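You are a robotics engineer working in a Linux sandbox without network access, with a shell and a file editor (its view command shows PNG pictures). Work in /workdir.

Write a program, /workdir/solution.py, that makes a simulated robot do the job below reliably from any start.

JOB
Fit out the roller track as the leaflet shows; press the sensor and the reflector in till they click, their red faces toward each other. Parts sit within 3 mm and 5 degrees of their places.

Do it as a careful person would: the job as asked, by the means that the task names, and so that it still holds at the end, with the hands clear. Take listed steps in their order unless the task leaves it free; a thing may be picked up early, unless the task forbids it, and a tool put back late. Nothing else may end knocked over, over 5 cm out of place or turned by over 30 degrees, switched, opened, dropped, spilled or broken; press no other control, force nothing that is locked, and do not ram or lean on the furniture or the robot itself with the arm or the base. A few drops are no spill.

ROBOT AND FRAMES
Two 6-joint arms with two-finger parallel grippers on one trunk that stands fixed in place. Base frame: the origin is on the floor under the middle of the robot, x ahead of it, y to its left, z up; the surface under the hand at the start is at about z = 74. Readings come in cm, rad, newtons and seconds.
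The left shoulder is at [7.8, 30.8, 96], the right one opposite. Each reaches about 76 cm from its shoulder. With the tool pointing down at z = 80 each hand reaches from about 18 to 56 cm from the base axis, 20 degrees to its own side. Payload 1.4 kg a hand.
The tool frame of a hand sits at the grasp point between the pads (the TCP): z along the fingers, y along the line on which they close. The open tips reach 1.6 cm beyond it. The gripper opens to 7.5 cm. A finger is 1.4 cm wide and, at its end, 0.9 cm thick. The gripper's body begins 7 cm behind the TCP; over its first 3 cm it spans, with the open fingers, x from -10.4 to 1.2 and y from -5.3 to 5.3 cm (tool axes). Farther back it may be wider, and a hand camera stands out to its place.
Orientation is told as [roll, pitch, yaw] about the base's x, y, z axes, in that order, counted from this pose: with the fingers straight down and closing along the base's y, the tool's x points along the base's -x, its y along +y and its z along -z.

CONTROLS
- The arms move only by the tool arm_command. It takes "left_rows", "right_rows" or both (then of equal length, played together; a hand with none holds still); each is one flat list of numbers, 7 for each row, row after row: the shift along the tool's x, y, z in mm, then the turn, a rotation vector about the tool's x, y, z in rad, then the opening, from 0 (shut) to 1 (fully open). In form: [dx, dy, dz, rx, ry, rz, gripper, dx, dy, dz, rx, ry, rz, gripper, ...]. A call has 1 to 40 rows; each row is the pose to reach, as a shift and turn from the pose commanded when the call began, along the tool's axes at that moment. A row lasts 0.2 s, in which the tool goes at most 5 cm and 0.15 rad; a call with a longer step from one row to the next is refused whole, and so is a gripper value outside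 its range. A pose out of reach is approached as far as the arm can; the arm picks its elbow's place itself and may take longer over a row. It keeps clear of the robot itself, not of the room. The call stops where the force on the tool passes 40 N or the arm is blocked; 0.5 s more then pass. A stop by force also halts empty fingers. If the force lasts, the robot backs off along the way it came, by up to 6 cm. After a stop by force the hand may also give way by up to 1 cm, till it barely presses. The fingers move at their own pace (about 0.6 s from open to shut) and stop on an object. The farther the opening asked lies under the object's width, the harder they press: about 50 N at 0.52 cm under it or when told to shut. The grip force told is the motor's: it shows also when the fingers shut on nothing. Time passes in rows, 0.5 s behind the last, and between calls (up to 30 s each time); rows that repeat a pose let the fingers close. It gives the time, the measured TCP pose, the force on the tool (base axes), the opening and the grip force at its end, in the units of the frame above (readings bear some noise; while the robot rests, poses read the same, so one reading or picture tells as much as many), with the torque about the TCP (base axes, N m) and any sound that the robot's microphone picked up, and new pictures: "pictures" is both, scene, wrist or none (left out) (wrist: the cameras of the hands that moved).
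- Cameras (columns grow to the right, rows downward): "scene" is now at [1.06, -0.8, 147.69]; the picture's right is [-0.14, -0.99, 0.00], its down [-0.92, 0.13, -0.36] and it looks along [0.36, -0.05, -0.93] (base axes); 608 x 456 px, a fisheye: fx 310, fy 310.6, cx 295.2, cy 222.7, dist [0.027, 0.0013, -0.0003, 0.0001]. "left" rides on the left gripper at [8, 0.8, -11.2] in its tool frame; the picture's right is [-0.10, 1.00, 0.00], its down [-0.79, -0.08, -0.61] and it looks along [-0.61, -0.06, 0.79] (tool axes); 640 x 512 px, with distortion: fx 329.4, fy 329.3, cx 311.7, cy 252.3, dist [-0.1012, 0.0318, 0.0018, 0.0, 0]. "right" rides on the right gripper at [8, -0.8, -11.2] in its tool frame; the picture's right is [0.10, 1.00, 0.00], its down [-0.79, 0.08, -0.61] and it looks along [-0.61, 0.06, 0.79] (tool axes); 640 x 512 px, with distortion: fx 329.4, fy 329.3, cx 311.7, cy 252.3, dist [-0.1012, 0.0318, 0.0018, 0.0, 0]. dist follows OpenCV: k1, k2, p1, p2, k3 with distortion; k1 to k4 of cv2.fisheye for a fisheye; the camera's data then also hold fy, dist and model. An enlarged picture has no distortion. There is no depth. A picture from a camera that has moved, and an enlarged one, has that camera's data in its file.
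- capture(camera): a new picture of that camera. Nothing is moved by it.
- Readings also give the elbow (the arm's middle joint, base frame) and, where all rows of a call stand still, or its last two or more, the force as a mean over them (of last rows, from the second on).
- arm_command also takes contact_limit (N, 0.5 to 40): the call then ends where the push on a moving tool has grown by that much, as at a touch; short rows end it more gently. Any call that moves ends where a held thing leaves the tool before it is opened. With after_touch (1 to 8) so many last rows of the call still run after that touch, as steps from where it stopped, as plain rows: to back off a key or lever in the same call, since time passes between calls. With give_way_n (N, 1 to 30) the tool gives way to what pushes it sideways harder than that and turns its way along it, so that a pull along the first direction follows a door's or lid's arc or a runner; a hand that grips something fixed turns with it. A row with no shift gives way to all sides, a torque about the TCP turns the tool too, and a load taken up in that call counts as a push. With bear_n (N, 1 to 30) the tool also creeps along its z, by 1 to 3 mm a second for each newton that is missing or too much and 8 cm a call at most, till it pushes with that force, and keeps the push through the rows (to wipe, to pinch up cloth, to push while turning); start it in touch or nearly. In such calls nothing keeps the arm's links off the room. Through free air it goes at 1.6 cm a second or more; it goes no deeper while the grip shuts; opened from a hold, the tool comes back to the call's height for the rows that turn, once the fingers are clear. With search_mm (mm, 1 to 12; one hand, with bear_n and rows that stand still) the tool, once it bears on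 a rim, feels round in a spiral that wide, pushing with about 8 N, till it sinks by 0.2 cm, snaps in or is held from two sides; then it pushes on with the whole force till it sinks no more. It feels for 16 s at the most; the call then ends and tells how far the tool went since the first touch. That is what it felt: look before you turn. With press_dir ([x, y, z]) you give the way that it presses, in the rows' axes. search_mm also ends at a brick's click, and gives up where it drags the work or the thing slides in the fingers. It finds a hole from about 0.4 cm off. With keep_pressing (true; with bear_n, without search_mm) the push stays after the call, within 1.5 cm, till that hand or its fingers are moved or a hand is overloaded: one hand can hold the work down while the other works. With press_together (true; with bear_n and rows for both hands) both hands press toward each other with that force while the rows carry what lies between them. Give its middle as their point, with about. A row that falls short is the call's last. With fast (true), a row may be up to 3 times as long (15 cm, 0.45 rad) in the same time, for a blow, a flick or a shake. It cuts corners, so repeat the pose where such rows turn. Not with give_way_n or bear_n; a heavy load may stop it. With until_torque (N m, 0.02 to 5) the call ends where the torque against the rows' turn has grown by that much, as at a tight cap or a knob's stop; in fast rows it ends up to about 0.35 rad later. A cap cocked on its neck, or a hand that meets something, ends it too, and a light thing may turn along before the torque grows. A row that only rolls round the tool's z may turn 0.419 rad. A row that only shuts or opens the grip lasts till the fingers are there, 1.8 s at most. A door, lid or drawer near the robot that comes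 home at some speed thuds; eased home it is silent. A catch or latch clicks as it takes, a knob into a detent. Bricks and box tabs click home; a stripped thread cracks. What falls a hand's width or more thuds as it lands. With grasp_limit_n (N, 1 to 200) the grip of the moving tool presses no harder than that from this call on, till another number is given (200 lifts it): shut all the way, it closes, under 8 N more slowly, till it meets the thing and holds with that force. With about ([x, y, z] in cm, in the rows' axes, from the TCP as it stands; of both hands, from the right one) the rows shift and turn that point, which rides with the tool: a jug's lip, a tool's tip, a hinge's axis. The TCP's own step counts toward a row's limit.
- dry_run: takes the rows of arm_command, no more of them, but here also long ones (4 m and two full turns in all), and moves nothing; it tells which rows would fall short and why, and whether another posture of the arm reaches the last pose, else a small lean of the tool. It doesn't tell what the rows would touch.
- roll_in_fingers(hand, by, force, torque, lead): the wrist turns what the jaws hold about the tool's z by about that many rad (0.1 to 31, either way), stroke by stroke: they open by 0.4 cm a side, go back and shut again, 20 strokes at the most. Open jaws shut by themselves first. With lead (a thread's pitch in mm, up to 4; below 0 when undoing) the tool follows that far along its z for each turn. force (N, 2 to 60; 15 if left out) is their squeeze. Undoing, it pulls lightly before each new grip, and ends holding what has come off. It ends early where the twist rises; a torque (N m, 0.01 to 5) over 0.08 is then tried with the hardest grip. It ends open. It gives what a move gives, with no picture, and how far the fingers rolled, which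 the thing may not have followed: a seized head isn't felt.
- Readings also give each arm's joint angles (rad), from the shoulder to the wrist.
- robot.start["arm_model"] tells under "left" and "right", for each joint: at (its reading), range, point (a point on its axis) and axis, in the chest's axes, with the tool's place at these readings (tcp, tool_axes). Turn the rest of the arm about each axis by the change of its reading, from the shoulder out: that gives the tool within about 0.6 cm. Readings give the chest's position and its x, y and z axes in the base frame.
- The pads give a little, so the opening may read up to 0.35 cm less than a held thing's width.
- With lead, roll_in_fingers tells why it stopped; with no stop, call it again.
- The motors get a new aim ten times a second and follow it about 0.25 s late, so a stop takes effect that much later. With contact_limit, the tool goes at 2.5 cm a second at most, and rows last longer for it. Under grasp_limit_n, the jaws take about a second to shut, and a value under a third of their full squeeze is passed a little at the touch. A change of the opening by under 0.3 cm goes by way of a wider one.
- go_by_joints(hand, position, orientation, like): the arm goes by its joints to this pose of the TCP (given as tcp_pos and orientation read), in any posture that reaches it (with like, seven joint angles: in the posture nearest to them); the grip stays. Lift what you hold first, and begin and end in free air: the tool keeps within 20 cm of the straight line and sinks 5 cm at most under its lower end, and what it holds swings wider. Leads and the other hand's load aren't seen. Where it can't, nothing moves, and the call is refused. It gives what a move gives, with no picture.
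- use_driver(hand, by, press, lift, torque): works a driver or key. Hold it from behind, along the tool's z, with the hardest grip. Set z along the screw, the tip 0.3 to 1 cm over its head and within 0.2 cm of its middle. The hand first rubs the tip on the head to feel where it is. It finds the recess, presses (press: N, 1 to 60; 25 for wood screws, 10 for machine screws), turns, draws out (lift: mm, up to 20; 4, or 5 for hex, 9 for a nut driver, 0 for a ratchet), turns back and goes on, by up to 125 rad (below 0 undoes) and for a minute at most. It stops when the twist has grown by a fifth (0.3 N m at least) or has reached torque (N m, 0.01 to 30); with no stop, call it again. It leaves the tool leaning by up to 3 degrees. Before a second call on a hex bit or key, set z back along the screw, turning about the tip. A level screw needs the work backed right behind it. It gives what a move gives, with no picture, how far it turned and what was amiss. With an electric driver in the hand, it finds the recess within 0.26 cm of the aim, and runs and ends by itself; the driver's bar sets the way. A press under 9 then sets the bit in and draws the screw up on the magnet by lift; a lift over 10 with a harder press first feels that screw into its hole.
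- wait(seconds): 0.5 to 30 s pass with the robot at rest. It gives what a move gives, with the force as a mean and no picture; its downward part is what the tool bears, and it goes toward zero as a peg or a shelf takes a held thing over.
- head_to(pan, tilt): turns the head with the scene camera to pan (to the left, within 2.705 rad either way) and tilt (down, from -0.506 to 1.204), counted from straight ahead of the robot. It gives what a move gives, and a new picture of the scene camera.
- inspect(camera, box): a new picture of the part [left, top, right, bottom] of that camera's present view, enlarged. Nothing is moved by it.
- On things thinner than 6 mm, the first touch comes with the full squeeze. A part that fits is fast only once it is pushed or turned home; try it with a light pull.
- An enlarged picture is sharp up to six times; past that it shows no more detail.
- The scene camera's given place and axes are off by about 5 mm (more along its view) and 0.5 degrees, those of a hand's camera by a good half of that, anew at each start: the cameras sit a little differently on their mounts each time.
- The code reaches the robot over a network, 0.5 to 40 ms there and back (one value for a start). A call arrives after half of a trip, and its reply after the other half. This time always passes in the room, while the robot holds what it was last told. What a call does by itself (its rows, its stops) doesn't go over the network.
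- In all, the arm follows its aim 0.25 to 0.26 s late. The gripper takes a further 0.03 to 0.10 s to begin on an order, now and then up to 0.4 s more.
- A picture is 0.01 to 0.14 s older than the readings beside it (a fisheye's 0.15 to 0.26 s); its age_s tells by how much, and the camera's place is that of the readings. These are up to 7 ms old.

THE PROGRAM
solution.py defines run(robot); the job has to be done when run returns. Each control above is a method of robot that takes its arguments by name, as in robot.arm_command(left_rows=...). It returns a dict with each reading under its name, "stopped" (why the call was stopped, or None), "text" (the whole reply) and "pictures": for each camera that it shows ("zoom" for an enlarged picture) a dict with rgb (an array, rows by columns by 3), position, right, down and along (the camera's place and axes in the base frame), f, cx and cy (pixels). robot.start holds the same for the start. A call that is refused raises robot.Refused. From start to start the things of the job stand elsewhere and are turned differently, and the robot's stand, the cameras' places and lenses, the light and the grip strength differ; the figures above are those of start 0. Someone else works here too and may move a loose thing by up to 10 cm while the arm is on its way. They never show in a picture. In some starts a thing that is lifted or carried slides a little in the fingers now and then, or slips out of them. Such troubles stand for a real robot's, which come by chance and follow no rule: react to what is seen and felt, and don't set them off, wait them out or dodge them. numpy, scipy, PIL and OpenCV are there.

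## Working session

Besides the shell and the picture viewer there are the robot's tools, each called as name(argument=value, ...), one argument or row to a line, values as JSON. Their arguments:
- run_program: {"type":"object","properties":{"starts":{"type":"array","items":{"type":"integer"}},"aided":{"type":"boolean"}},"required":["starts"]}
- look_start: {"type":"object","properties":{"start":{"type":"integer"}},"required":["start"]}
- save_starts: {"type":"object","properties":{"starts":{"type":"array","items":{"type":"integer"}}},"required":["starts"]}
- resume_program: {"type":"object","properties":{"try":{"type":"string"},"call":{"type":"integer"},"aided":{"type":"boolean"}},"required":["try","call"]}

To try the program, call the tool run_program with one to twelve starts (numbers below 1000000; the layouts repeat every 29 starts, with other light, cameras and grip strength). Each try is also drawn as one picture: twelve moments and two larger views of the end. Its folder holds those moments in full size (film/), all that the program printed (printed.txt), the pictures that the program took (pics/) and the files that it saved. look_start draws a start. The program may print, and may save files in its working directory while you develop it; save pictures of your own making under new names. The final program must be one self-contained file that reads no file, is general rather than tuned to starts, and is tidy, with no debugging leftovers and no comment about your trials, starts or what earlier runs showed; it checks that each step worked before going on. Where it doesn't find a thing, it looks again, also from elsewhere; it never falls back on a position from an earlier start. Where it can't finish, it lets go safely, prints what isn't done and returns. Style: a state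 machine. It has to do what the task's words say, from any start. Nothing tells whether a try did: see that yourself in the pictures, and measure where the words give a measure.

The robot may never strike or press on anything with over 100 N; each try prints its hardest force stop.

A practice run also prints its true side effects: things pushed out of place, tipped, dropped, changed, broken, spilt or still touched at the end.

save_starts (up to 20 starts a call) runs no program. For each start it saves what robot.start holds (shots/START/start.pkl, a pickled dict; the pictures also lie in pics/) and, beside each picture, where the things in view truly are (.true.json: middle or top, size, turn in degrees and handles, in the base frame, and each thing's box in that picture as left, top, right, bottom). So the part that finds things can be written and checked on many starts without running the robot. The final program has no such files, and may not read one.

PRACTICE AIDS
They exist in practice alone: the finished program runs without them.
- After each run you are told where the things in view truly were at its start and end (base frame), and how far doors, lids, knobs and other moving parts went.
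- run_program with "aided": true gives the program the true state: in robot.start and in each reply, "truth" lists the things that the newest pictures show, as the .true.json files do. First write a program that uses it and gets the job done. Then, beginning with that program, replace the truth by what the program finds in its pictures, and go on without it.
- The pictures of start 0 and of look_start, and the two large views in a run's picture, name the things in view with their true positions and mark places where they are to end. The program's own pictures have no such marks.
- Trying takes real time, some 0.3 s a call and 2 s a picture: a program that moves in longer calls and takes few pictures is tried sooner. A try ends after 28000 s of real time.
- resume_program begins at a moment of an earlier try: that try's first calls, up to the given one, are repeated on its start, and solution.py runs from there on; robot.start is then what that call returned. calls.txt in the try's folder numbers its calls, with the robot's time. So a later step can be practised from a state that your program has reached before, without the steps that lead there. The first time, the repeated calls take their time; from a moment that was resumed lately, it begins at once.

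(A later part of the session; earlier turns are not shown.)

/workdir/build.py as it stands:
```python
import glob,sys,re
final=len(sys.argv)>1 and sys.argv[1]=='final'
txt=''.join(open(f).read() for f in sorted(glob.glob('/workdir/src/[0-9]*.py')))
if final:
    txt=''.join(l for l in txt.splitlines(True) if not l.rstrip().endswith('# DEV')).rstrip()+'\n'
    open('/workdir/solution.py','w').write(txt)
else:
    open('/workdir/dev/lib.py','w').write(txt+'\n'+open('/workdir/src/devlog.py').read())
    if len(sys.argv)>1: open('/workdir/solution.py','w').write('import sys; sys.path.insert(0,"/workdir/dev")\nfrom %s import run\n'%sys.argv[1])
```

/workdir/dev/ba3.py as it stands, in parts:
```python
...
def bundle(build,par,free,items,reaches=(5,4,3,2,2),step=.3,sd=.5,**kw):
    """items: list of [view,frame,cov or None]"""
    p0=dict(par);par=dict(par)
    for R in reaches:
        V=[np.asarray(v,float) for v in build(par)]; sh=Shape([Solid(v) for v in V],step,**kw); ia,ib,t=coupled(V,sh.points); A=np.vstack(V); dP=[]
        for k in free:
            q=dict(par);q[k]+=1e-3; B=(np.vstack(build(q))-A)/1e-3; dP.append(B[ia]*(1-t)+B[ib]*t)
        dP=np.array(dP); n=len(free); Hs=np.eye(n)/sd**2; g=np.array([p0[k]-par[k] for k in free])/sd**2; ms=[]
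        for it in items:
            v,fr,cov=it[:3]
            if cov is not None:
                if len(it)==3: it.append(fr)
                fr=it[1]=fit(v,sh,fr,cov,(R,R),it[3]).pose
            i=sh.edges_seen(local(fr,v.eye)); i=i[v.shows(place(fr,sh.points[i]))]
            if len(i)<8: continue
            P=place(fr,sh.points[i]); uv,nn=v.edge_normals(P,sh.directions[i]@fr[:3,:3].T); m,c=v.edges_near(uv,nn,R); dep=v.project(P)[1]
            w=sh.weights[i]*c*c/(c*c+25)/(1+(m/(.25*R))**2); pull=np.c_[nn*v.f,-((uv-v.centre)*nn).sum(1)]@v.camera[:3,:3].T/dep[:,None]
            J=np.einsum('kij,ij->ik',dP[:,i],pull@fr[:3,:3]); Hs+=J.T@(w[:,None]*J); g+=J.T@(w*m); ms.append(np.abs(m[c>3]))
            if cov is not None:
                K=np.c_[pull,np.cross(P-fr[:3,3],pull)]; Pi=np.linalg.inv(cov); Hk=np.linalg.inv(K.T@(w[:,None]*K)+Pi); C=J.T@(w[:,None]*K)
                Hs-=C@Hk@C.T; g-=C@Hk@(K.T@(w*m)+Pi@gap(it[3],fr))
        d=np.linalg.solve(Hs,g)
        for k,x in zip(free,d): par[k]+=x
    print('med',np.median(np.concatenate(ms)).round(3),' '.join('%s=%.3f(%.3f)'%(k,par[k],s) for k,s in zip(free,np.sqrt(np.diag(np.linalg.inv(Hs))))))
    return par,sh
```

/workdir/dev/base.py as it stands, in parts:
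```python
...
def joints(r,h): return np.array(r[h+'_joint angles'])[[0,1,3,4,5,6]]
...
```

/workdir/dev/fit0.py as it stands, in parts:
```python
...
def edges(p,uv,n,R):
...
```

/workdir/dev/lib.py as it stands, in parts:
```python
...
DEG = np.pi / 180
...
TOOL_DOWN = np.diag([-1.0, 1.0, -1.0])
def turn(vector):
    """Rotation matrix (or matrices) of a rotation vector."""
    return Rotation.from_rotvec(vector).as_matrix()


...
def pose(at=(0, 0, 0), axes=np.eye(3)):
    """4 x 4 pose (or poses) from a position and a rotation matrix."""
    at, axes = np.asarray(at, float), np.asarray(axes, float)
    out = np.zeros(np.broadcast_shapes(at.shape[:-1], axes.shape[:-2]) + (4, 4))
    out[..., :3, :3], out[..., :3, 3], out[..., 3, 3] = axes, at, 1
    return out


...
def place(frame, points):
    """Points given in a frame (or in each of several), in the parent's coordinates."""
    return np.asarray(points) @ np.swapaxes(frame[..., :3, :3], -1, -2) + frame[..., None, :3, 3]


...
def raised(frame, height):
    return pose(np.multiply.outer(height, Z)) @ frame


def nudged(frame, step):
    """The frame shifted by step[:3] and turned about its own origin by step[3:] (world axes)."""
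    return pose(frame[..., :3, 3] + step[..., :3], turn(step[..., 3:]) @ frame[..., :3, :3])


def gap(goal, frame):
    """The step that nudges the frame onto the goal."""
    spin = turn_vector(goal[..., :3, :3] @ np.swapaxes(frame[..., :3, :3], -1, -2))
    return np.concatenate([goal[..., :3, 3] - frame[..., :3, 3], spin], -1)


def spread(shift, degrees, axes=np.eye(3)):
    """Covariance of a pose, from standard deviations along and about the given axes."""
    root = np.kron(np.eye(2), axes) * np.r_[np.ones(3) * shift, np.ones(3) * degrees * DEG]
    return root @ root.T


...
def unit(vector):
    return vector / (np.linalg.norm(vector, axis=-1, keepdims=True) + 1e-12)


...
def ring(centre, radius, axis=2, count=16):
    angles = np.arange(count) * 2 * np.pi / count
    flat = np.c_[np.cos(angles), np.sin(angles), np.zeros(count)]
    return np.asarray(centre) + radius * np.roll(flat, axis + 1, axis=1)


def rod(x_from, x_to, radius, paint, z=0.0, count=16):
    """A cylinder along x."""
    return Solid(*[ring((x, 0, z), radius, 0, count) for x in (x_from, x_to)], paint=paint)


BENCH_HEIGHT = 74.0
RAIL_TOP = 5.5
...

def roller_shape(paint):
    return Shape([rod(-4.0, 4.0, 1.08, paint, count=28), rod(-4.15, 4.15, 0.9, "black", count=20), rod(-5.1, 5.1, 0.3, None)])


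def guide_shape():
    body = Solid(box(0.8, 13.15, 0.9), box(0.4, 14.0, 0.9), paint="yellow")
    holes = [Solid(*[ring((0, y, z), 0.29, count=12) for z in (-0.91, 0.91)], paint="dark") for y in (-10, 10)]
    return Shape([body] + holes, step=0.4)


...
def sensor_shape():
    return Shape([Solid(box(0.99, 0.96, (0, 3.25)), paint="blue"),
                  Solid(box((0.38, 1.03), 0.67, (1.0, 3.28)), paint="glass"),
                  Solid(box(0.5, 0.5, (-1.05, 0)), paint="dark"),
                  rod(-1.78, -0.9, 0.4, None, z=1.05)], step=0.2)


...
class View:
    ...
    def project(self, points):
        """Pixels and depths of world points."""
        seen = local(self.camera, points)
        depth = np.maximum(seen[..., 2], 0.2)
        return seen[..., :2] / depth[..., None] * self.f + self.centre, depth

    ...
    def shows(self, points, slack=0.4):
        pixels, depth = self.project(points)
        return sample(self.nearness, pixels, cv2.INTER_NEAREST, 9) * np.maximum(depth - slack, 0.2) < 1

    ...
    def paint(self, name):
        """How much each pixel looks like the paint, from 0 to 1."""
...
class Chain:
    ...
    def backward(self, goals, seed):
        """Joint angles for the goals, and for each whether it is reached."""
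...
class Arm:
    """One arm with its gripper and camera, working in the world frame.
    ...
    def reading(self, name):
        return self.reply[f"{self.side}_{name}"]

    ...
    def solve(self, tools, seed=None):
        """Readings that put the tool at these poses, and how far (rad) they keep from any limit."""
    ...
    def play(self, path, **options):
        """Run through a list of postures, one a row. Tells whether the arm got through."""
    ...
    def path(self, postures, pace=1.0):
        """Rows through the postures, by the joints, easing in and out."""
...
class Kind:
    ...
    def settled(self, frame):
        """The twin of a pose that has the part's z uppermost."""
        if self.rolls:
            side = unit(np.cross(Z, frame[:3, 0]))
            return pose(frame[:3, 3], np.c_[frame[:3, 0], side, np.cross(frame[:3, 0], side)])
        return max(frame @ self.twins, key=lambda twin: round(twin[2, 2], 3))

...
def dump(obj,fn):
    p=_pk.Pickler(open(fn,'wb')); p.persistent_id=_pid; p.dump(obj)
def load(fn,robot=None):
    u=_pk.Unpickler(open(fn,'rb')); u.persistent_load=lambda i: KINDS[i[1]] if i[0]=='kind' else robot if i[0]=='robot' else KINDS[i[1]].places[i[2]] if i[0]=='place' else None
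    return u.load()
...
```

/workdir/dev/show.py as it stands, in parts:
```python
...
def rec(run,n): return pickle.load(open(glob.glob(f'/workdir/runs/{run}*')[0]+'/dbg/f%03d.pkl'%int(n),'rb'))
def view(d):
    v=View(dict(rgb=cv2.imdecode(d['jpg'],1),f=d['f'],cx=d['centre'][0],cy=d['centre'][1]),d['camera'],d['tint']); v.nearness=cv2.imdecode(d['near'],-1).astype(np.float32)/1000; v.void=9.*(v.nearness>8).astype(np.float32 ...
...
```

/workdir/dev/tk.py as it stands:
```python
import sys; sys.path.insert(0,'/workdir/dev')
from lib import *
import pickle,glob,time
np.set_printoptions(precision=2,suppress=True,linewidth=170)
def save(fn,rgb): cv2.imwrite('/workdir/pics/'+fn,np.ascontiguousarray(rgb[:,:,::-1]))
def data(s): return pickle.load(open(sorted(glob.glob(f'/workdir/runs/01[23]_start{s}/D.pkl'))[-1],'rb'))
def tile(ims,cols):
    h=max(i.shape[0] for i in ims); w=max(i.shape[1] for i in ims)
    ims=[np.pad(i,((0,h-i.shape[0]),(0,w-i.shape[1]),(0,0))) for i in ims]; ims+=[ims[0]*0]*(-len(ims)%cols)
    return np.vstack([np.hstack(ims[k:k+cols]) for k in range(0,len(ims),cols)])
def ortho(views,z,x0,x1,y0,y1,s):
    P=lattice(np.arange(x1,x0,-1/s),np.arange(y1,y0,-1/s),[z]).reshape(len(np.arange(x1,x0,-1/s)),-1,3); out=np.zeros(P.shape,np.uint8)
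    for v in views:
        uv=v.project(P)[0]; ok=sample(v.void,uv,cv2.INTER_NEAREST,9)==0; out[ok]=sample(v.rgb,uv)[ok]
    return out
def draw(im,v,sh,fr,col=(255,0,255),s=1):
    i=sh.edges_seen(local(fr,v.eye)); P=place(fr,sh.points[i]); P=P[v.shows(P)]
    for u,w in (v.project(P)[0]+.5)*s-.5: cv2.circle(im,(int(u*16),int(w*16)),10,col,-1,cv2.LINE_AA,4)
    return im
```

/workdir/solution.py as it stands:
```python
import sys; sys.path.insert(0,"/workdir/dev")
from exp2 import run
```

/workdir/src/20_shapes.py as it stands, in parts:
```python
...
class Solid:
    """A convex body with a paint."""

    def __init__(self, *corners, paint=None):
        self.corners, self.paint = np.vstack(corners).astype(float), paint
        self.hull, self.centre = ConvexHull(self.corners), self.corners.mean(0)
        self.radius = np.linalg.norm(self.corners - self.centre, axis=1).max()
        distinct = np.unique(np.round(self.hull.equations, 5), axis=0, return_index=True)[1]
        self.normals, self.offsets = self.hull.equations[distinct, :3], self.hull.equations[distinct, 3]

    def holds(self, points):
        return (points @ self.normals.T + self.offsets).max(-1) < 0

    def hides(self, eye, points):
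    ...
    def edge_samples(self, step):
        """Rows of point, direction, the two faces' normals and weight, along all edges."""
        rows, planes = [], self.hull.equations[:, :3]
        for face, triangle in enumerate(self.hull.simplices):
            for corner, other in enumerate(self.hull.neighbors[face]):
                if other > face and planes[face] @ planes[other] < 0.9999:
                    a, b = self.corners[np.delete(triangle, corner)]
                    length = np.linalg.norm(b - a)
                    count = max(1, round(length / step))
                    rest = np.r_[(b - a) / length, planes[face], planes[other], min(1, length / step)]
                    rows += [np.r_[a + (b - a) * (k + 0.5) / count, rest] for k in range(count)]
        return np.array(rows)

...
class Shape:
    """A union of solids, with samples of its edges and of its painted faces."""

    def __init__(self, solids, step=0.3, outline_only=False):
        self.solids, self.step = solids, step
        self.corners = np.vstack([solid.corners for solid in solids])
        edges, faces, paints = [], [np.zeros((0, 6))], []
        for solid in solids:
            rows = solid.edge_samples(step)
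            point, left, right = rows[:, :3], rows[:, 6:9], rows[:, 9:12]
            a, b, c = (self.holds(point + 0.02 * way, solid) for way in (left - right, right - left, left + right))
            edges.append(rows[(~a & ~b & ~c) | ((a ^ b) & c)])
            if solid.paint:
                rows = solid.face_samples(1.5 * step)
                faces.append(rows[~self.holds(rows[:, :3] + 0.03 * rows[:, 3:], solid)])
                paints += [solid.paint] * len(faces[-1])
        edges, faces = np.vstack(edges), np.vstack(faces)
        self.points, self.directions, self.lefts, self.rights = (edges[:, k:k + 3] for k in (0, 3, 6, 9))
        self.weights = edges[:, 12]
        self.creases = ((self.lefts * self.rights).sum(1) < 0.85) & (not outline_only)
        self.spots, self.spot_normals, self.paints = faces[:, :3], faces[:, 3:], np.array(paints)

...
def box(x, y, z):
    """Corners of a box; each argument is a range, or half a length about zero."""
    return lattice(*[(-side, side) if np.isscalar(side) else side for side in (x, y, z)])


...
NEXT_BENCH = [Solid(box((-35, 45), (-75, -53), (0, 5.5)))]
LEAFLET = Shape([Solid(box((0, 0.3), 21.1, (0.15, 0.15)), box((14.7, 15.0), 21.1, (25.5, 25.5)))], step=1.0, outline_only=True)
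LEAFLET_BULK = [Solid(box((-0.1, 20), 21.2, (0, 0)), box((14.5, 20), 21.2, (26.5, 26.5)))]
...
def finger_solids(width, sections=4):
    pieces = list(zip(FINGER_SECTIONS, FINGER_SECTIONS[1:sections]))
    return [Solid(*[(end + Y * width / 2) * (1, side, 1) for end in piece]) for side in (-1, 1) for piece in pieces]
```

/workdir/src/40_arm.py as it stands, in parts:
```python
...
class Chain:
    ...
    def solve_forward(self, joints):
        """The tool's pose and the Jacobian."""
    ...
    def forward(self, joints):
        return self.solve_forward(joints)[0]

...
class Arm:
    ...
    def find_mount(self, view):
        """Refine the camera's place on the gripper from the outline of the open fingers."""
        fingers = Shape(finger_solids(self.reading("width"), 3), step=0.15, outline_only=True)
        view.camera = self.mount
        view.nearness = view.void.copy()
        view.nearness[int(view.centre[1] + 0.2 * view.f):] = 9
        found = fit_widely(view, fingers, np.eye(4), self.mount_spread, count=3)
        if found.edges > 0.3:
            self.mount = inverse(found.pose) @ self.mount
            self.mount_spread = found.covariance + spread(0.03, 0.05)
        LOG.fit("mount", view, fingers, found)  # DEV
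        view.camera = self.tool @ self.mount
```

View /workdir/pics/show.png

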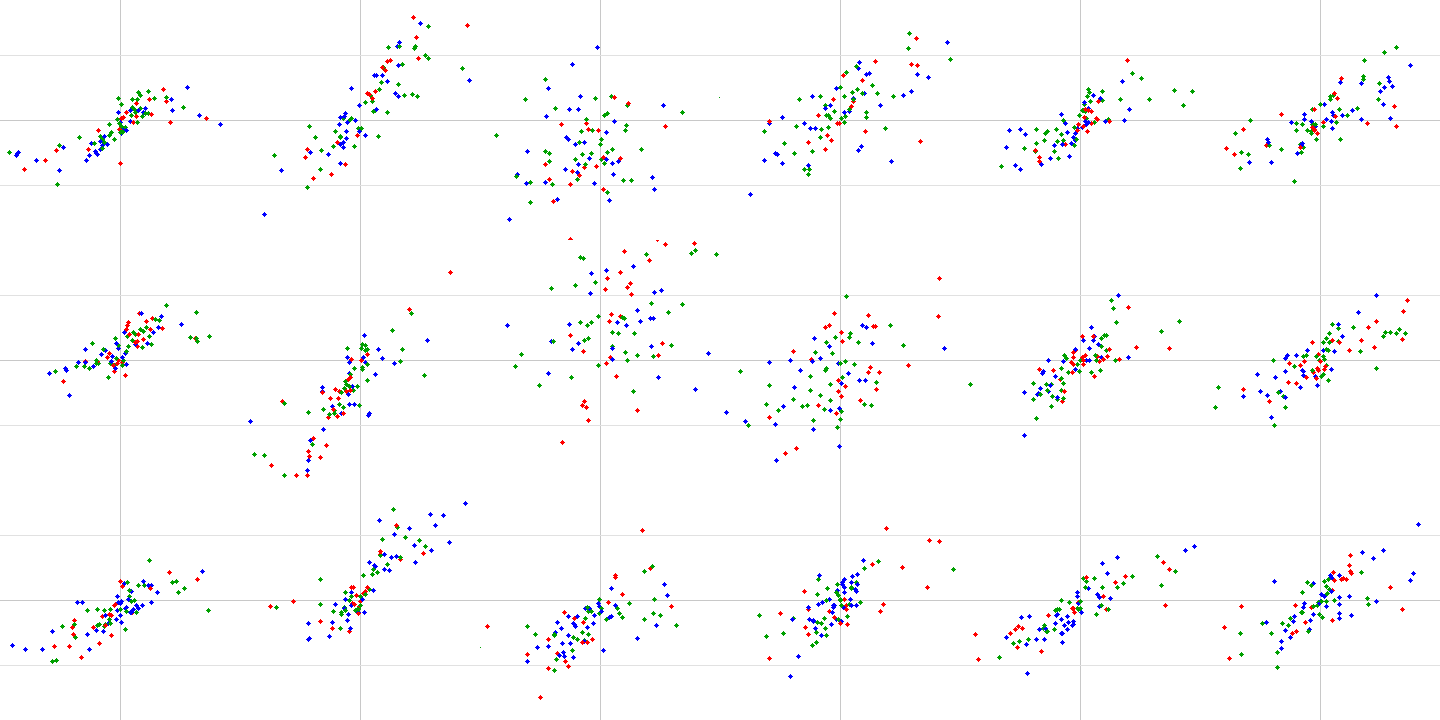

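```bash
cd /workdir/dev; cat > t.py <<'EOF'
from tk import *
D=pickle.load(open('/workdir/runs/015_start1/D.pkl','rb'))
job,_=load(sorted(glob.glob('/workdir/runs/014_start1/dbg/s*.pkl'))[3]); 
ims=[]
for b in range(3):
    d=D[b*91:(b+1)*91]; ch=job.arms[b%2].chain; A=np.array([x[2] for x in d]); Q=np.array([x[3] for x in d]); n=np.array([x[1] for x in d])[1:]
    TA,TQ=ch.forward(A),ch.forward(Q); sc=np.array([10,10,10,1/DEG,1/DEG,1/DEG])
    e=gap(TA,TQ)*sc; st=gap(TA[1:],TA[:-1])*sc; mv=gap(TQ[1:],TQ[:-1])*sc
    print('block',b,'err mean',e.mean(0),'sd',e.std(0),'step sd',st.std(0))
    for nm,E,S in(('cart',e,st),('joint',(A-Q)/DEG,np.diff(A,axis=0)/DEG)):
        o=[]
        for j in range(6):
            Xm=np.c_[E[:-1,j],S[:,j],np.tanh(S[:,j]/S[:,j].std()*3),np.ones(90)]; c=np.linalg.lstsq(Xm,E[1:,j],rcond=None)[0]; 
            X2=np.c_[E[:-1],S,np.tanh(S/S.std(0)*3),np.ones(90)]; c2=np.linalg.lstsq(X2,E[1:,j],rcond=None)[0]
            print(' ',nm,j,c,'res %.2f full %.2f'%((E[1:,j]-Xm@c).std(),(E[1:,j]-X2@c2).std()*np.sqrt(90/71)))
    if b==0:
        for k in range(30,44): print(n[k],st[k,:3],mv[k,:3],e[k+1,:3],(A-Q)[k+1]/DEG,np.diff(A,axis=0)[k]/DEG)
EOF
python t.py
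```

```text
block 0 err mean [ 0.63 -0.01  0.15 -0.05 -0.02  0.06] sd [1.01 1.23 1.95 0.22 0.35 0.22] step sd [3.69 5.03 4.4  0.69 1.07 0.88]
  cart 0 [0.41 0.08 0.33 0.38] res 0.73 full 0.74
  cart 1 [0.24 0.1  0.52 0.04] res 0.70 full 0.70
  cart 2 [0.35 0.26 0.48 0.15] res 1.15 full 1.08
  cart 3 [ 0.3   0.27 -0.02 -0.03] res 0.13 full 0.14
  cart 4 [ 0.22  0.16  0.13 -0.02] res 0.22 full 0.20
  cart 5 [0.22 0.14 0.07 0.05] res 0.12 full 0.12
  joint 0 [ 0.27  0.06  0.11 -0.05] res 0.09 full 0.09
  joint 1 [0.25 0.31 0.13 0.07] res 0.15 full 0.15
  joint 2 [ 0.25  0.1  -0.03 -0.16] res 0.26 full 0.26
  joint 3 [0.23 0.18 0.06 0.05] res 0.19 full 0.18
  joint 4 [ 0.28  0.1   0.1  -0.02] res 0.11 full 0.11
  joint 5 [ 0.25  0.1   0.11 -0.  ] res 0.12 full 0.13
3 [ 7.85 -6.16 11.47] [ 7.4 -2.8  7. ] [ 0.26 -1.07  2.75] [ 0.17 -0.52  0.16 -0.26  0.11 -0.02] [ 0.98 -0.95 -1.55 -0.69  1.51  0.35]
8 [2.93 7.64 5.08] [2.4 3.9 5.1] [0.78 2.67 2.72] [-0.39 -0.39 -0.01  0.12 -0.01 -0.07] [-1.18 -0.8   0.09  0.09 -0.02  0.23]
3 [-2.5  -5.09  6.85] [-1.5 -2.5  7.1] [-0.22  0.07  2.48] [ 0.05 -0.27 -0.15  0.21  0.14  0.12] [ 0.86 -1.03  0.03  0.09  0.18  0.07]
3 [ 6.14 -8.47  5.51] [ 4.5 -6.8  5.2] [ 1.42 -1.6   2.79] [ 0.05 -0.14 -0.43 -0.05 -0.16  0.16] [ 0.38 -0.06 -1.25 -0.93 -0.74  0.86]
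1 [ 1.43 -0.83 -1.46] [ 2.1 -1.2  2.3] [ 0.75 -1.22 -0.97] [ 0.01  0.16 -0.03 -0.23 -0.19  0.32] [-0.02  0.34 -0.22 -0.19 -0.08  0.21]
3 [-4.97 -2.6  -4.28] [-3.8 -2.2 -3.5] [-0.42 -1.63 -1.75] [ 0.09  0.56 -0.46  0.37 -0.25  0.46] [ 0.33  0.32  0.56  0.33 -0.56  0.43]
3 [-2.59 -1.52 -4.58] [-2.7 -2.1 -4.3] [-0.3  -1.04 -2.03] [ 0.08  0.47 -0.27  0.2  -0.1   0.28] [ 0.15  0.59  0.18  0.25 -0.33  0.54]
3 [-3.49 -0.19 -4.01] [-1.9 -0.9 -2.7] [-1.89 -0.33 -3.34] [ 0.09  0.57 -0.08  0.41 -0.11  0.08] [ 0.13  0.2   0.69  0.07 -0.2   0.05]
3 [-0.27  0.23 -1.33] [-1.1  0.2 -2.7] [-1.06 -0.3  -1.97] [ 0.16  0.19  0.16  0.02  0.15 -0.03] [ 0.2   0.17  0.01  0.03  0.48 -0.19]
8 [ 2.18 -2.12  3.6 ] [ 1.1 -2.2  3.3] [ 0.02 -0.22 -1.67] [ 0.07  0.08  0.24 -0.24  0.19  0.29] [ 0.15  0.08 -1.02  0.29  0.08  0.37]
8 [-0.52  0.7  -1.56] [-1.2  0.3 -2.8] [ 0.7   0.18 -0.43] [-0.19  0.34 -0.42  0.24 -0.34 -0.05] [-0.36  0.29 -0.02  0.17 -0.83 -0.35]
8 [-3.69 -0.75 -1.68] [-3.1  0.6 -1.4] [ 0.11 -1.17 -0.71] [ 0.07  0.29 -0.3   0.11 -0.19 -0.02] [ 0.36  0.13  0.25  0.43  0.05 -0.42]
8 [ 4.96 -0.82 -0.36] [ 3.6 -2.2  0.4] [ 1.47  0.21 -1.47] [-0.11  0.18  0.03 -0.35 -0.06 -0.26] [-0.05  0.34 -0.6  -0.64  0.22 -0.36]
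3 [5.82 1.51 3.09] [6.1 2.5 0.7] [ 1.18 -0.78  0.92] [ 0.12  0.01 -0.26 -0.09  0.23  0.08] [ 0.13 -0.46 -0.17 -0.91  1.63  0.13]
block 1 err mean [-0.83  0.56  0.61  0.06 -0.06  0.1 ] sd [1.05 1.11 2.22 0.22 0.31 0.24] step sd [4.01 4.49 5.25 0.59 0.98 0.75]
  cart 0 [ 0.23  0.19  0.   -0.68] res 0.67 full 0.67
  cart 1 [0.35 0.11 0.44 0.39] res 0.70 full 0.71
  cart 2 [0.34 0.27 0.36 0.37] res 1.40 full 1.27
  cart 3 [0.28 0.16 0.06 0.04] res 0.16 full 0.15
  cart 4 [ 0.35  0.24  0.   -0.03] res 0.20 full 0.17
  cart 5 [0.19 0.11 0.13 0.09] res 0.13 full 0.13
  joint 0 [0.36 0.11 0.06 0.06] res 0.09 full 0.09
  joint 1 [ 0.44  0.27  0.14 -0.14] res 0.17 full 0.18
  joint 2 [0.22 0.15 0.02 0.23] res 0.35 full 0.37
  joint 3 [ 0.17  0.18  0.03 -0.1 ] res 0.24 full 0.26
  joint 4 [ 0.3   0.17  0.06 -0.02] res 0.13 full 0.13
  joint 5 [0.18 0.19 0.04 0.  ] res 0.12 full 0.11
block 2 err mean [ 1.02  0.06  0.02 -0.09 -0.07  0.07] sd [1.2  0.94 1.26 0.21 0.34 0.24] step sd [4.15 3.65 3.29 0.7  0.98 0.87]
  cart 0 [0.13 0.17 0.37 0.86] res 0.68 full 0.70
  cart 1 [0.28 0.19 0.11 0.09] res 0.46 full 0.48
  cart 2 [0.21 0.16 0.61 0.  ] res 0.66 full 0.63
  cart 3 [ 0.21  0.17  0.06 -0.06] res 0.11 full 0.11
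  cart 4 [ 0.13  0.24  0.06 -0.05] res 0.19 full 0.18
  cart 5 [0.29 0.17 0.05 0.05] res 0.14 full 0.13
  joint 0 [ 0.34  0.14  0.06 -0.07] res 0.10 full 0.10
  joint 1 [0.3  0.17 0.16 0.11] res 0.13 full 0.13
  joint 2 [ 0.17  0.03  0.16 -0.14] res 0.14 full 0.15
  joint 3 [ 0.19  0.22  0.03 -0.02] res 0.14 full 0.15
  joint 4 [ 0.25  0.17  0.05 -0.05] res 0.10 full 0.11
  joint 5 [ 0.26  0.15  0.06 -0.02] res 0.14 full 0.14
```

```bash
cd /workdir/dev; grep -E "f0(4|5|6|7|8|9)[0-9] (held|part)" ../runs/014_start1/log.txt | cut -c1-150 | awk 'NR%2==0' | head -30
```

```text
  f042 part brake roller e0.71 p0.99 s1.00 at[-12.46 3.59 1.18][0.3 -0.4 83.1] sd[0.012 0.031 0.070]
  f046 held brake roller e0.65 p0.94 s0.74 at[-0.08 5.27 5.99][0.2 0.2 0.2] sd[0.031 0.013 0.059]
  f050 held brake roller e0.58 p0.87 s0.74 at[0.10 5.26 4.53][-0.7 0.0 -0.0] sd[0.040 0.015 0.065]
  f054 part brake roller e0.65 p0.99 s1.00 at[-4.63 47.30 1.19][0.0 0.5 7.2] sd[0.053 0.009 0.082]
  f058 held brake roller e0.52 p0.96 s0.75 at[-0.39 -6.10 5.97][0.9 1.4 0.1] sd[0.051 0.014 0.056]
  f062 held brake roller e0.62 p0.93 s0.76 at[-0.16 -6.83 6.11][0.8 0.2 -0.1] sd[0.050 0.013 0.054]
  f066 held brake roller e0.58 p0.94 s0.75 at[-0.00 -6.65 6.17][1.0 0.7 -0.3] sd[0.049 0.013 0.054]
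  f070 part brake roller e0.72 p0.99 s0.70 at[-0.25 -6.76 4.77][0.0 1.4 -0.1] sd[0.084 0.009 0.082]
  f074 part steel roller e0.56 p0.97 s1.00 at[10.07 33.43 2.07][-0.0 2.4 -0.8] sd[0.052 0.010 0.074]
  f078 held steel roller e0.51 p0.90 s0.74 at[-0.10 13.49 5.67][-0.9 0.5 -0.2] sd[0.051 0.014 0.051]
  f082 held steel roller e0.58 p0.89 s0.74 at[-0.05 13.25 6.15][-1.0 0.4 -0.1] sd[0.052 0.014 0.048]
  f086 held steel roller e0.59 p0.89 s0.74 at[0.03 13.23 6.17][-1.1 -0.0 -0.1] sd[0.052 0.013 0.047]
  f090 part steel roller e0.73 p0.97 s0.72 at[-0.08 13.29 4.77][0.1 1.1 -0.0] sd[0.086 0.011 0.099]
  f094 part steel roller e0.61 p1.00 s1.00 at[2.36 25.46 1.76][-0.2 0.6 62.1] sd[0.021 0.029 0.080]
  f099 part steel roller e0.58 p1.00 s1.00 at[1.87 25.49 1.76][-0.1 0.5 62.2] sd[0.021 0.030 0.082]
```

```bash
cd /workdir/dev; python show.py 014 42 46 70 90 -c -s720
```

```text
(no output)
```

View /workdir/pics/show.png

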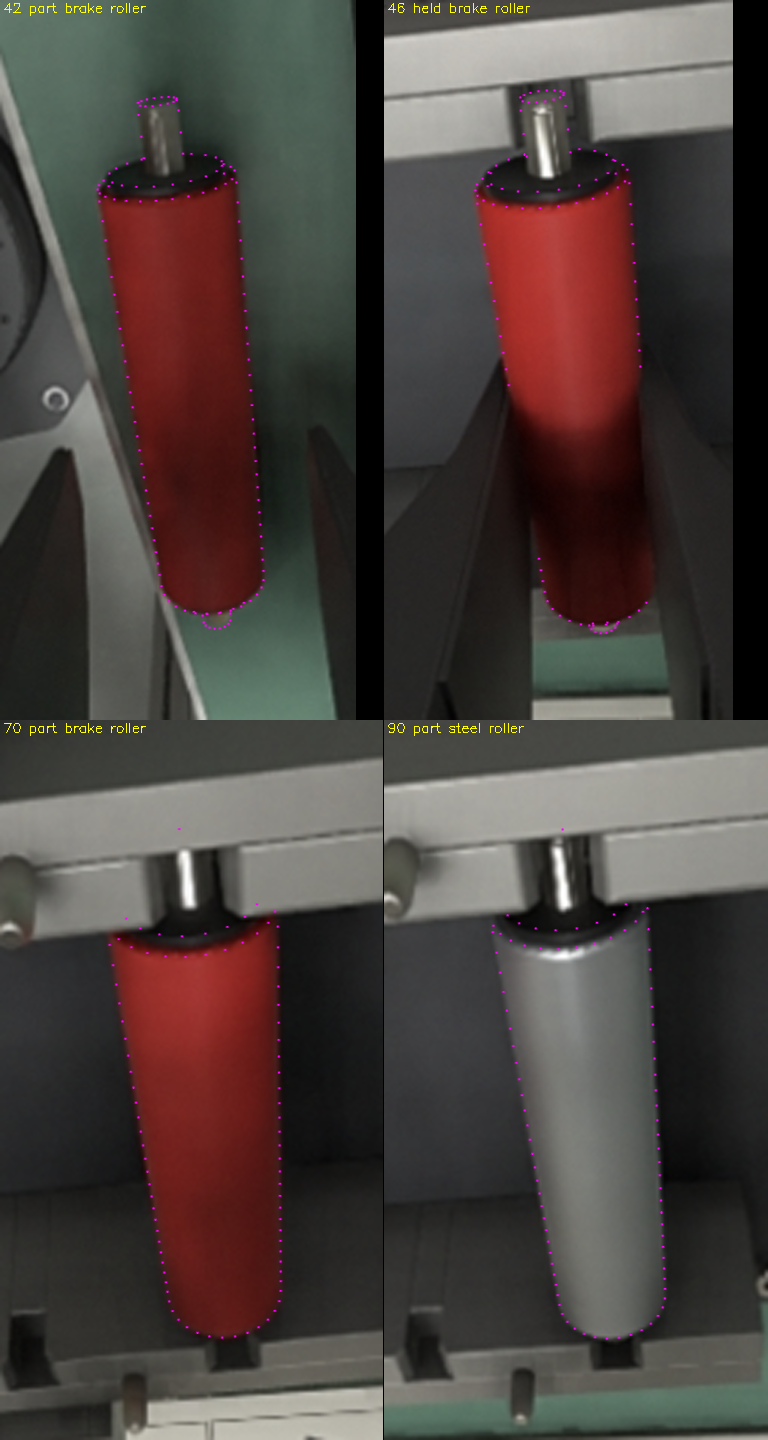

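```bash
cd /workdir/dev; cat > t.py <<'EOF'
from ba3 import *
from show import rec,view
import re
L=[l for l in open('/workdir/runs/014_start1/log.txt') if re.match(r'  f\d+ (part|held) \w+ roller',l)]
items=[]
for l in L:
    n=int(l.split()[0][1:]); d=rec('014',n); P=d['pose']; z=P[2,3]; k=BRAKE
    P=k.settled(P); ax=P[:3,0]; flat=unit(ax*(1,1,0)); Pf=k.settled(pose(P[:3,3],np.c_[flat,np.cross(Z,flat),Z]))
    if 'part' in l and z<1.3 and abs(ax[2])<.02: Pf[2,3]=1.1; items.append([view(d),Pf,spread([.3,.3,.01],[.01,.05,2],Pf[:3,:3])]); print('bench',n,end=' ')
    elif 'part' in l and abs(z-4.75)<.12 and abs(ax[2])<.03: Pf[2,3]=4.47; Pf[0,3]=0; items.append([view(d),Pf,spread([.1,.1,.01],[.01,.05,1],Pf[:3,:3])]); print('seat',n,end=' ')
    elif n%3==0: items.append([view(d),P,spread([.3,.3,.3],[.01,2,2],P[:3,:3])])
print(len(items))
def build(p):
    R=lambda x,r,c=28:[ring((s*x,0,0),r,0,c) for s in(-1,1)]
    return [np.vstack(R(p['L'],p['r'])),np.vstack(R(p['Lc'],p['rc'])),np.vstack(R(p['La'],p['ra'],16))]
par,sh=bundle(build,dict(L=3.97,r=1.1,Lc=4.12,rc=1.0,La=5.1,ra=.3),['L','r','Lc','rc','La','ra'],items,reaches=(4,3,3,2,2,2))
ims=[]
for it in items[:3]+items[-9::4]:
    v,fr=it[:2]; e=place(fr,[[4.2,0,0],[-4.2,0,0]]); 
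    for c in sorted(v.project(e)[0],key=lambda c:c[1]):
        im=cv2.resize(v.rgb,None,fx=3,fy=3,interpolation=cv2.INTER_CUBIC); im=(255*(im/255.)**.7).astype(np.uint8); draw(im,v,sh,fr,s=3); x,y=(c*3).astype(int); ims.append(im[max(0,y-120):y+120,x-120:x+120])
    print(fr[:3,3],fr[2,0]/DEG)
save('show.png',tile(ims,6))
EOF
python t.py
```

```text
bench 40 bench 42 seat 52 bench 54 bench 56 seat 70 seat 90 seat 129 24
med 0.266 L=4.005(0.007) r=1.097(0.002) Lc=4.130(0.007) rc=0.958(0.005) La=5.065(0.010) ra=0.302(0.004)
[ 0.62 -1.44  1.92] 0.23499590905084855
[-3.82 29.12  2.36] 0.3303571722470953
[-12.46   3.56   1.1 ] -0.0003256415498203932
[ 1.88 25.51  1.68] -0.05896655445943425
[-0.06  1.27  5.89] 0.15123271333219487
[-0.25 -2.78  5.24] 5.604118759078672
```

View /workdir/pics/show.png

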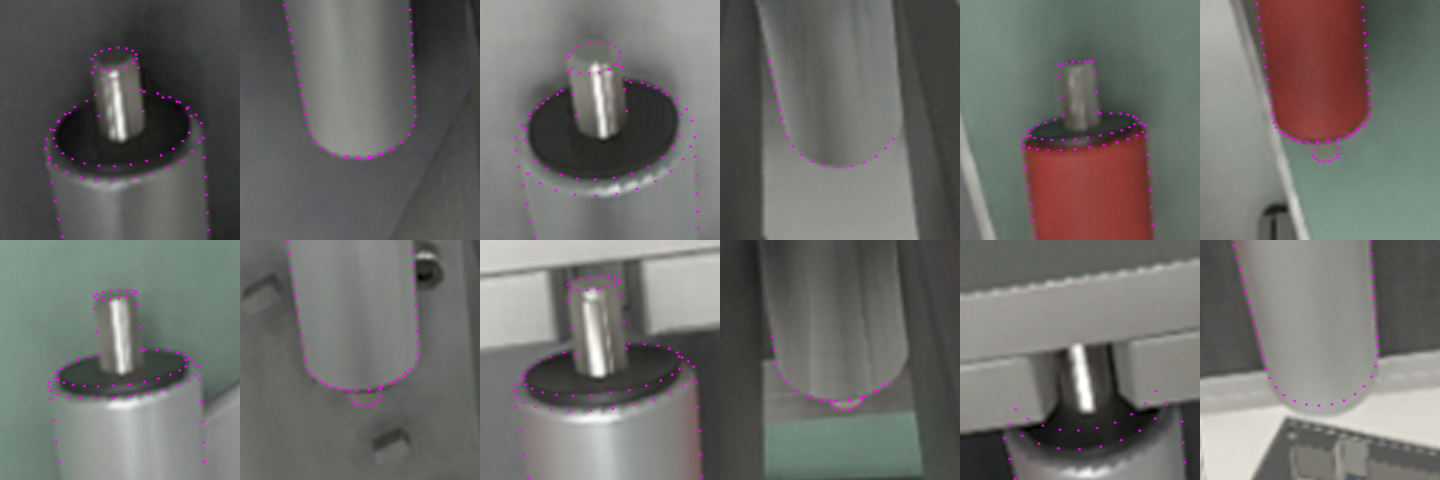

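```bash
cd /workdir; python - <<'EOF'
p='/workdir/src/20_shapes.py'; s=open(p).read()
s=s.replace('''    """A convex body with a paint."""

    def __init__(self, *corners, paint=None):
        self.corners, self.paint = np.vstack(corners).astype(float), paint
''','''    """A convex body with a paint. Of a smooth one, only the outline shows."""

    def __init__(self, *corners, paint=None, smooth=False):
        self.corners, self.paint, self.smooth = np.vstack(corners).astype(float), paint, smooth
''')
s=s.replace('''"""Rows of point, direction, the two faces' normals and weight, along all edges."""''','''"""Rows of point, direction, the two faces' normals, weight and sharpness, along all edges."""''')
s=s.replace('''                    rest = np.r_[(b - a) / length, planes[face], planes[other], min(1, length / step)]
''','''                    sharp = planes[face] @ planes[other] < 0.85 and not self.smooth
                    rest = np.r_[(b - a) / length, planes[face], planes[other], min(1, length / step), sharp]
''')
s=s.replace("def __init__(self, solids, step=0.3, outline_only=False):","def __init__(self, solids, step=0.3):")
s=s.replace('''        self.weights = edges[:, 12]
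        self.creases = ((self.lefts * self.rights).sum(1) < 0.85) & (not outline_only)
''','''        self.weights, self.creases = edges[:, 12], edges[:, 13] > 0
''')
s=s.replace("box((14.7, 15.0), 21.1, (25.5, 25.5)))], step=1.0, outline_only=True)","box((14.7, 15.0), 21.1, (25.5, 25.5)), smooth=True)], step=1.0)")
s=s.replace("(1, side, 1) for end in piece]) for side","(1, side, 1) for end in piece], smooth=True) for side")
open(p,'w').write(s)
p='/workdir/src/40_arm.py'; s=open(p).read()
s=s.replace("step=0.15, outline_only=True)","step=0.15)")
open(p,'w').write(s)
p='/workdir/dev/ba3.py'; s=open(p).read()
s=s.replace("sh=Shape([Solid(v) for v in V],step,**kw)","sh=Shape([Solid(v,smooth=k in kw.get('smooth',())) for k,v in enumerate(V)],step)")
open(p,'w').write(s)
EOF
python build.py; cd dev; python - <<'EOF'
s=open('t.py').read()
a=s.index('def build(p):'); b=s.index('ims=[]')
s=s[:a]+'''def build(p):
    R=lambda s,prof,c:np.vstack([ring((s*x,0,0),r,0,c) for x,r in prof])
    body=[(p['L']-p['b'],p['r']),(p['L'],p['r']-p['b'])]
    return [np.vstack([R(s,body,32) for s in(-1,1)])]+[R(s,[(p['L'],p['rc']),(p['Lc']-p['c'],p['rc']),(p['Lc'],p['rc']-p['c'])],24) for s in(-1,1)]+[R(s,[(p['Lc'],p['ra']),(p['La'],p['ra'])],12) for s in(-1,1)]
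par,sh=bundle(build,dict(L=4.0,r=1.1,Lc=4.15,rc=.97,La=5.1,ra=.3,b=.06,c=.05),['L','r','Lc','rc','La','ra','b'],items,reaches=(4,3,3,2,2,2),smooth=range(5))
'''+s[b:]
open('t.py','w').write(s)
EOF
python t.py
```

```text
bench 40 bench 42 seat 52 bench 54 bench 56 seat 70 seat 90 seat 129 24
med 0.202 L=4.005(0.010) r=1.096(0.002) Lc=4.176(0.008) rc=0.936(0.006) La=5.039(0.012) ra=0.303(0.004) b=0.052(0.011)
[ 0.61 -1.4   2.01] 1.060028892870658
[-3.81 29.16  2.31] 1.3957099866162042
[-12.46   3.53   1.1 ] 0.0011476211824425428
[ 1.88 25.51  1.75] -0.5704659336097437
[-0.07  1.28  5.97] -0.3381887802498541
[-0.04 -2.78  5.32] 6.930422705013228
```

View /workdir/pics/show.png

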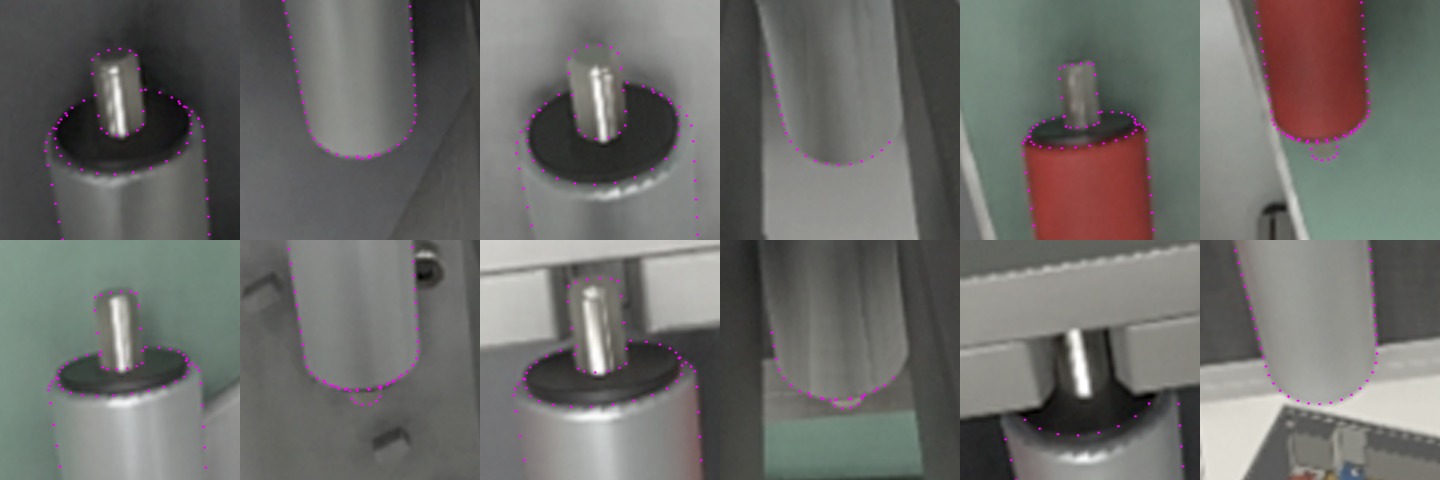

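```bash
cd /workdir; python - <<'EOF'
p='/workdir/src/20_shapes.py'; s=open(p).read()
a=s.index('def rod('); b=s.index('BENCH_HEIGHT =')
s=s[:a]+'''def rod(profile, paint, z=0.0, count=16):
    """A round body along x, from pairs of x and radius."""
    return Solid(*[ring((x, 0, z), radius, 0, count) for x, radius in profile], paint=paint, smooth=True)


'''+s[b:]
a=s.index('def roller_shape('); b=s.index('def guide_shape')
s=s[:a]+'''def roller_shape(paint):
    solids = [rod([(-4.0, 1.05), (-3.95, 1.1), (3.95, 1.1), (4.0, 1.05)], paint, count=32)]
    for end in (-1, 1):
        solids += [rod([(end * 4.0, 0.935), (end * 4.13, 0.935), (end * 4.18, 0.885)], "black", count=24),
                   rod([(end * 4.18, 0.3), (end * 5.03, 0.3), (end * 5.08, 0.25)], None, count=12)]
    return Shape(solids)


'''+s[b:]
s=s.replace("rod(-1.78, -0.9, 0.4, None, z=1.05)","rod([(-1.78, 0.4), (-0.9, 0.4)], None, z=1.05)")
open(p,'w').write(s)
EOF
cat > dev/exp2.py <<'EOF'
from lib import *
import pickle
def run(robot):
    D=[]; rng=np.random.default_rng(1)
    def shift(a,step,n,dith=None):
        q=a.chain.backward(nudged(a.chain.forward(a.aim),step),a.aim)[0]
        rows=a.aim+np.outer(np.arange(1,n+1)/n,q-a.aim)
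        if dith is not None: rows[:len(dith)]+=dith
        a.play(rows)
    try:
        arms=[Arm(robot,s) for s in('left','right')]
        for a in arms: a.play(a.path([a.aim,a.PARKED]))
        for a,at,pitch in((arms[0],(42,8,90),0),(arms[1],(50,-8,90),15)):
            for rep in range(5):
              for mode in range(5):
                G=pose(np.array(at)+rng.uniform(-2,2,3),turn(Z*rng.uniform(-.3,.3))@turn(-Y*pitch*DEG)@TOOL_DOWN)
                q,room=a.solve(raised(G,4)); a.play(a.path([a.aim,q])); q,room=a.solve(raised(G,1.8)); a.play(a.path([a.aim,q],.3))
                for k in range(7):
                    D.append((a.side,mode,k,a.aim.copy(),a.joints.copy(),gap(G,a.tool),a.reading('contact_force'),a.reading('wrist_torque')))
                    m=gap(G,a.tool)*[.5,.9,.6,.6,.6][mode]; m[2]=-.25
                    if mode<2: shift(a,m,2)
                    elif mode==2: shift(a,m,6)
                    elif mode==3: shift(a,m,6,np.outer([.6,-.5,.35,-.25,.12],[.7,0,0,0,1,1])*DEG)
                    else: shift(a,m,8,np.outer([1,-.8,.6,-.45,.3,-.15],[.7,1,1,1,1,1])*DEG)
                D.append((a.side,mode,7,a.aim.copy(),a.joints.copy(),gap(G,a.tool),a.reading('contact_force'),a.reading('wrist_torque')))
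            a.play(a.path([a.aim,a.PARKED]))
    finally: pickle.dump(D,open('D.pkl','wb'))
EOF
python build.py exp2
```

```text
(no output)
```

run_program(
  starts=[1],
)

```text
start 1: the program ran to its end; ended at 702 s after 454 calls; force stops 0; side effects: none; picture: runs/016_start1/film.png
truly, at the start (base frame, cm): steel roller middle [45.3, 7.3, 75.9], turned -160.0 degrees; steel roller middle [60.6, 34.5, 75.5], turned -110.0 degrees; brake roller middle [40.1, 55.9, 75.1], turned 97.0 degrees; steel roller middle [47.1, 34.2, 75.7], turned -28.0 degrees; steel roller middle [69.6, 45.1, 75.1], turned 122.0 degrees; brake roller middle [32.2, 12.3, 75.1], turned -7.0 degrees; steel roller middle [55.0, 42.1, 75.7], turned 89.0 degrees; side guide middle [45.8, -16.5, 74.9], turned 0.0 degrees; side guide middle [51.4, -21.6, 74.9], turned 0.0 degrees; end stop middle [54.7, -29.8, 77.6], turned -90.0 degrees; light sensor middle [50.6, -12.1, 76.1], turned -94.0 degrees; reflector middle [43.7, -6.1, 77.2], turned 30.0 degrees; blanking block middle [28.5, -55.0, 75.7], turned -90.0 degrees; solenoid valve middle [18.5, -55.0, 76.3], turned -90.0 degrees; solenoid valve middle [38.5, -59.0, 76.3], turned -90.0 degrees; solenoid valve middle [28.5, -63.0, 76.3], turned -90.0 degrees
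truly, at the end (base frame, cm): steel roller middle [45.3, 7.3, 75.9], turned -160.0 degrees; steel roller middle [60.6, 34.5, 75.5], turned -110.0 degrees; brake roller middle [40.1, 55.9, 75.1], turned 97.0 degrees; steel roller middle [47.1, 34.2, 75.7], turned -28.0 degrees; steel roller middle [69.6, 45.1, 75.1], turned 122.0 degrees; brake roller middle [32.2, 12.3, 75.1], turned -7.0 degrees; steel roller middle [55.0, 42.1, 75.7], turned 89.0 degrees; side guide middle [45.8, -16.5, 74.9], turned 0.0 degrees; side guide middle [51.4, -21.6, 74.9], turned 0.0 degrees; end stop middle [54.7, -29.8, 77.6], turned -90.0 degrees; light sensor middle [50.6, -12.1, 76.1], turned -94.0 degrees; reflector middle [43.7, -6.1, 77.2], turned 30.0 degrees; solenoid valve middle [18.5, -55.0, 76.3], turned -90.0 degrees; solenoid valve middle [18.5, -63.0, 76.3], turned -90.0 degrees; blanking block middle [28.5, -55.0, 75.7], turned -90.0 degrees; solenoid valve middle [28.5, -63.0, 76.3], turned -90.0 degrees
```

```bash
cd /workdir/dev; cat > t.py <<'EOF'
from tk import *
D=pickle.load(open('/workdir/runs/016_start1/D.pkl','rb'))
job,_=load(sorted(glob.glob('/workdir/runs/014_start1/dbg/s*.pkl'))[3]); sc=np.array([10,10,10,1/DEG,1/DEG,1/DEG])
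for m in range(5):
    E=np.array([d[5] for d in D if d[1]==m]).reshape(-1,8,6)*sc
    print(m,'x',np.sqrt((E[:,:,0]**2).mean(0)),'y',np.sqrt((E[:,:,1]**2).mean(0)),'rot',np.sqrt((E[:,3:,3:]**2).mean((0,1))),'dz',np.diff(E[:,2:,2]).std().round(2))
T=[];E=[]
for d in D:
    ch=job.arms[d[0]=='right'].chain; J=ch.solve_forward(d[4])[1].copy(); J[:3]/=100; T.append(J.T@np.r_[d[6],d[7]]); E.append(d[3]-d[4])
T,E=np.array(T),np.array(E)
for j in range(6):
    c=np.polyfit(E[:,j],T[:,j],1); print(j,c,np.corrcoef(E[:,j],T[:,j])[0,1].round(2),'e',(E[:,j]/DEG).mean().round(2),(E[:,j]/DEG).std().round(2),'tau sd',T[:,j].std().round(2))
EOF
python t.py
```

```text
0 x [1.19 0.68 0.58 0.83 0.47 0.35 0.46 0.58] y [1.05 0.91 0.57 0.82 0.44 0.44 0.44 0.43] rot [0.15 0.22 0.13] dz 1.2
1 x [0.69 0.64 1.08 1.64 0.86 0.68 0.59 0.75] y [1.05 0.68 0.78 0.79 0.81 0.6  0.67 0.44] rot [0.18 0.33 0.13] dz 1.66
2 x [1.44 1.21 0.37 0.65 0.42 0.51 0.51 0.53] y [1.67 1.25 0.5  0.54 0.48 0.35 0.36 0.48] rot [0.12 0.18 0.1 ] dz 1.41
3 x [1.65 1.24 0.83 0.65 0.8  0.46 0.59 0.73] y [2.24 1.02 0.68 0.64 0.36 0.24 0.6  0.62] rot [0.15 0.18 0.11] dz 1.67
4 x [1.57 0.9  0.93 0.65 0.62 0.65 0.8  0.4 ] y [1.2  0.99 0.73 0.5  0.42 0.66 0.56 0.73] rot [0.11 0.17 0.09] dz 1.66
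0 [-8.17  0.01] -0.08 e 0.1 0.15 tau sd 0.27
1 [ 2.57 -0.33] 0.08 e 0.22 1.28 tau sd 0.75
2 [-2.04 -0.6 ] -0.06 e -0.58 2.3 tau sd 1.33
3 [ 1.64 -0.48] 0.04 e 0.16 1.5 tau sd 1.18
4 [-3.35 -0.01] -0.09 e 0.05 0.14 tau sd 0.1
5 [-3.64  0.05] -0.15 e 0.11 0.26 tau sd 0.1
```

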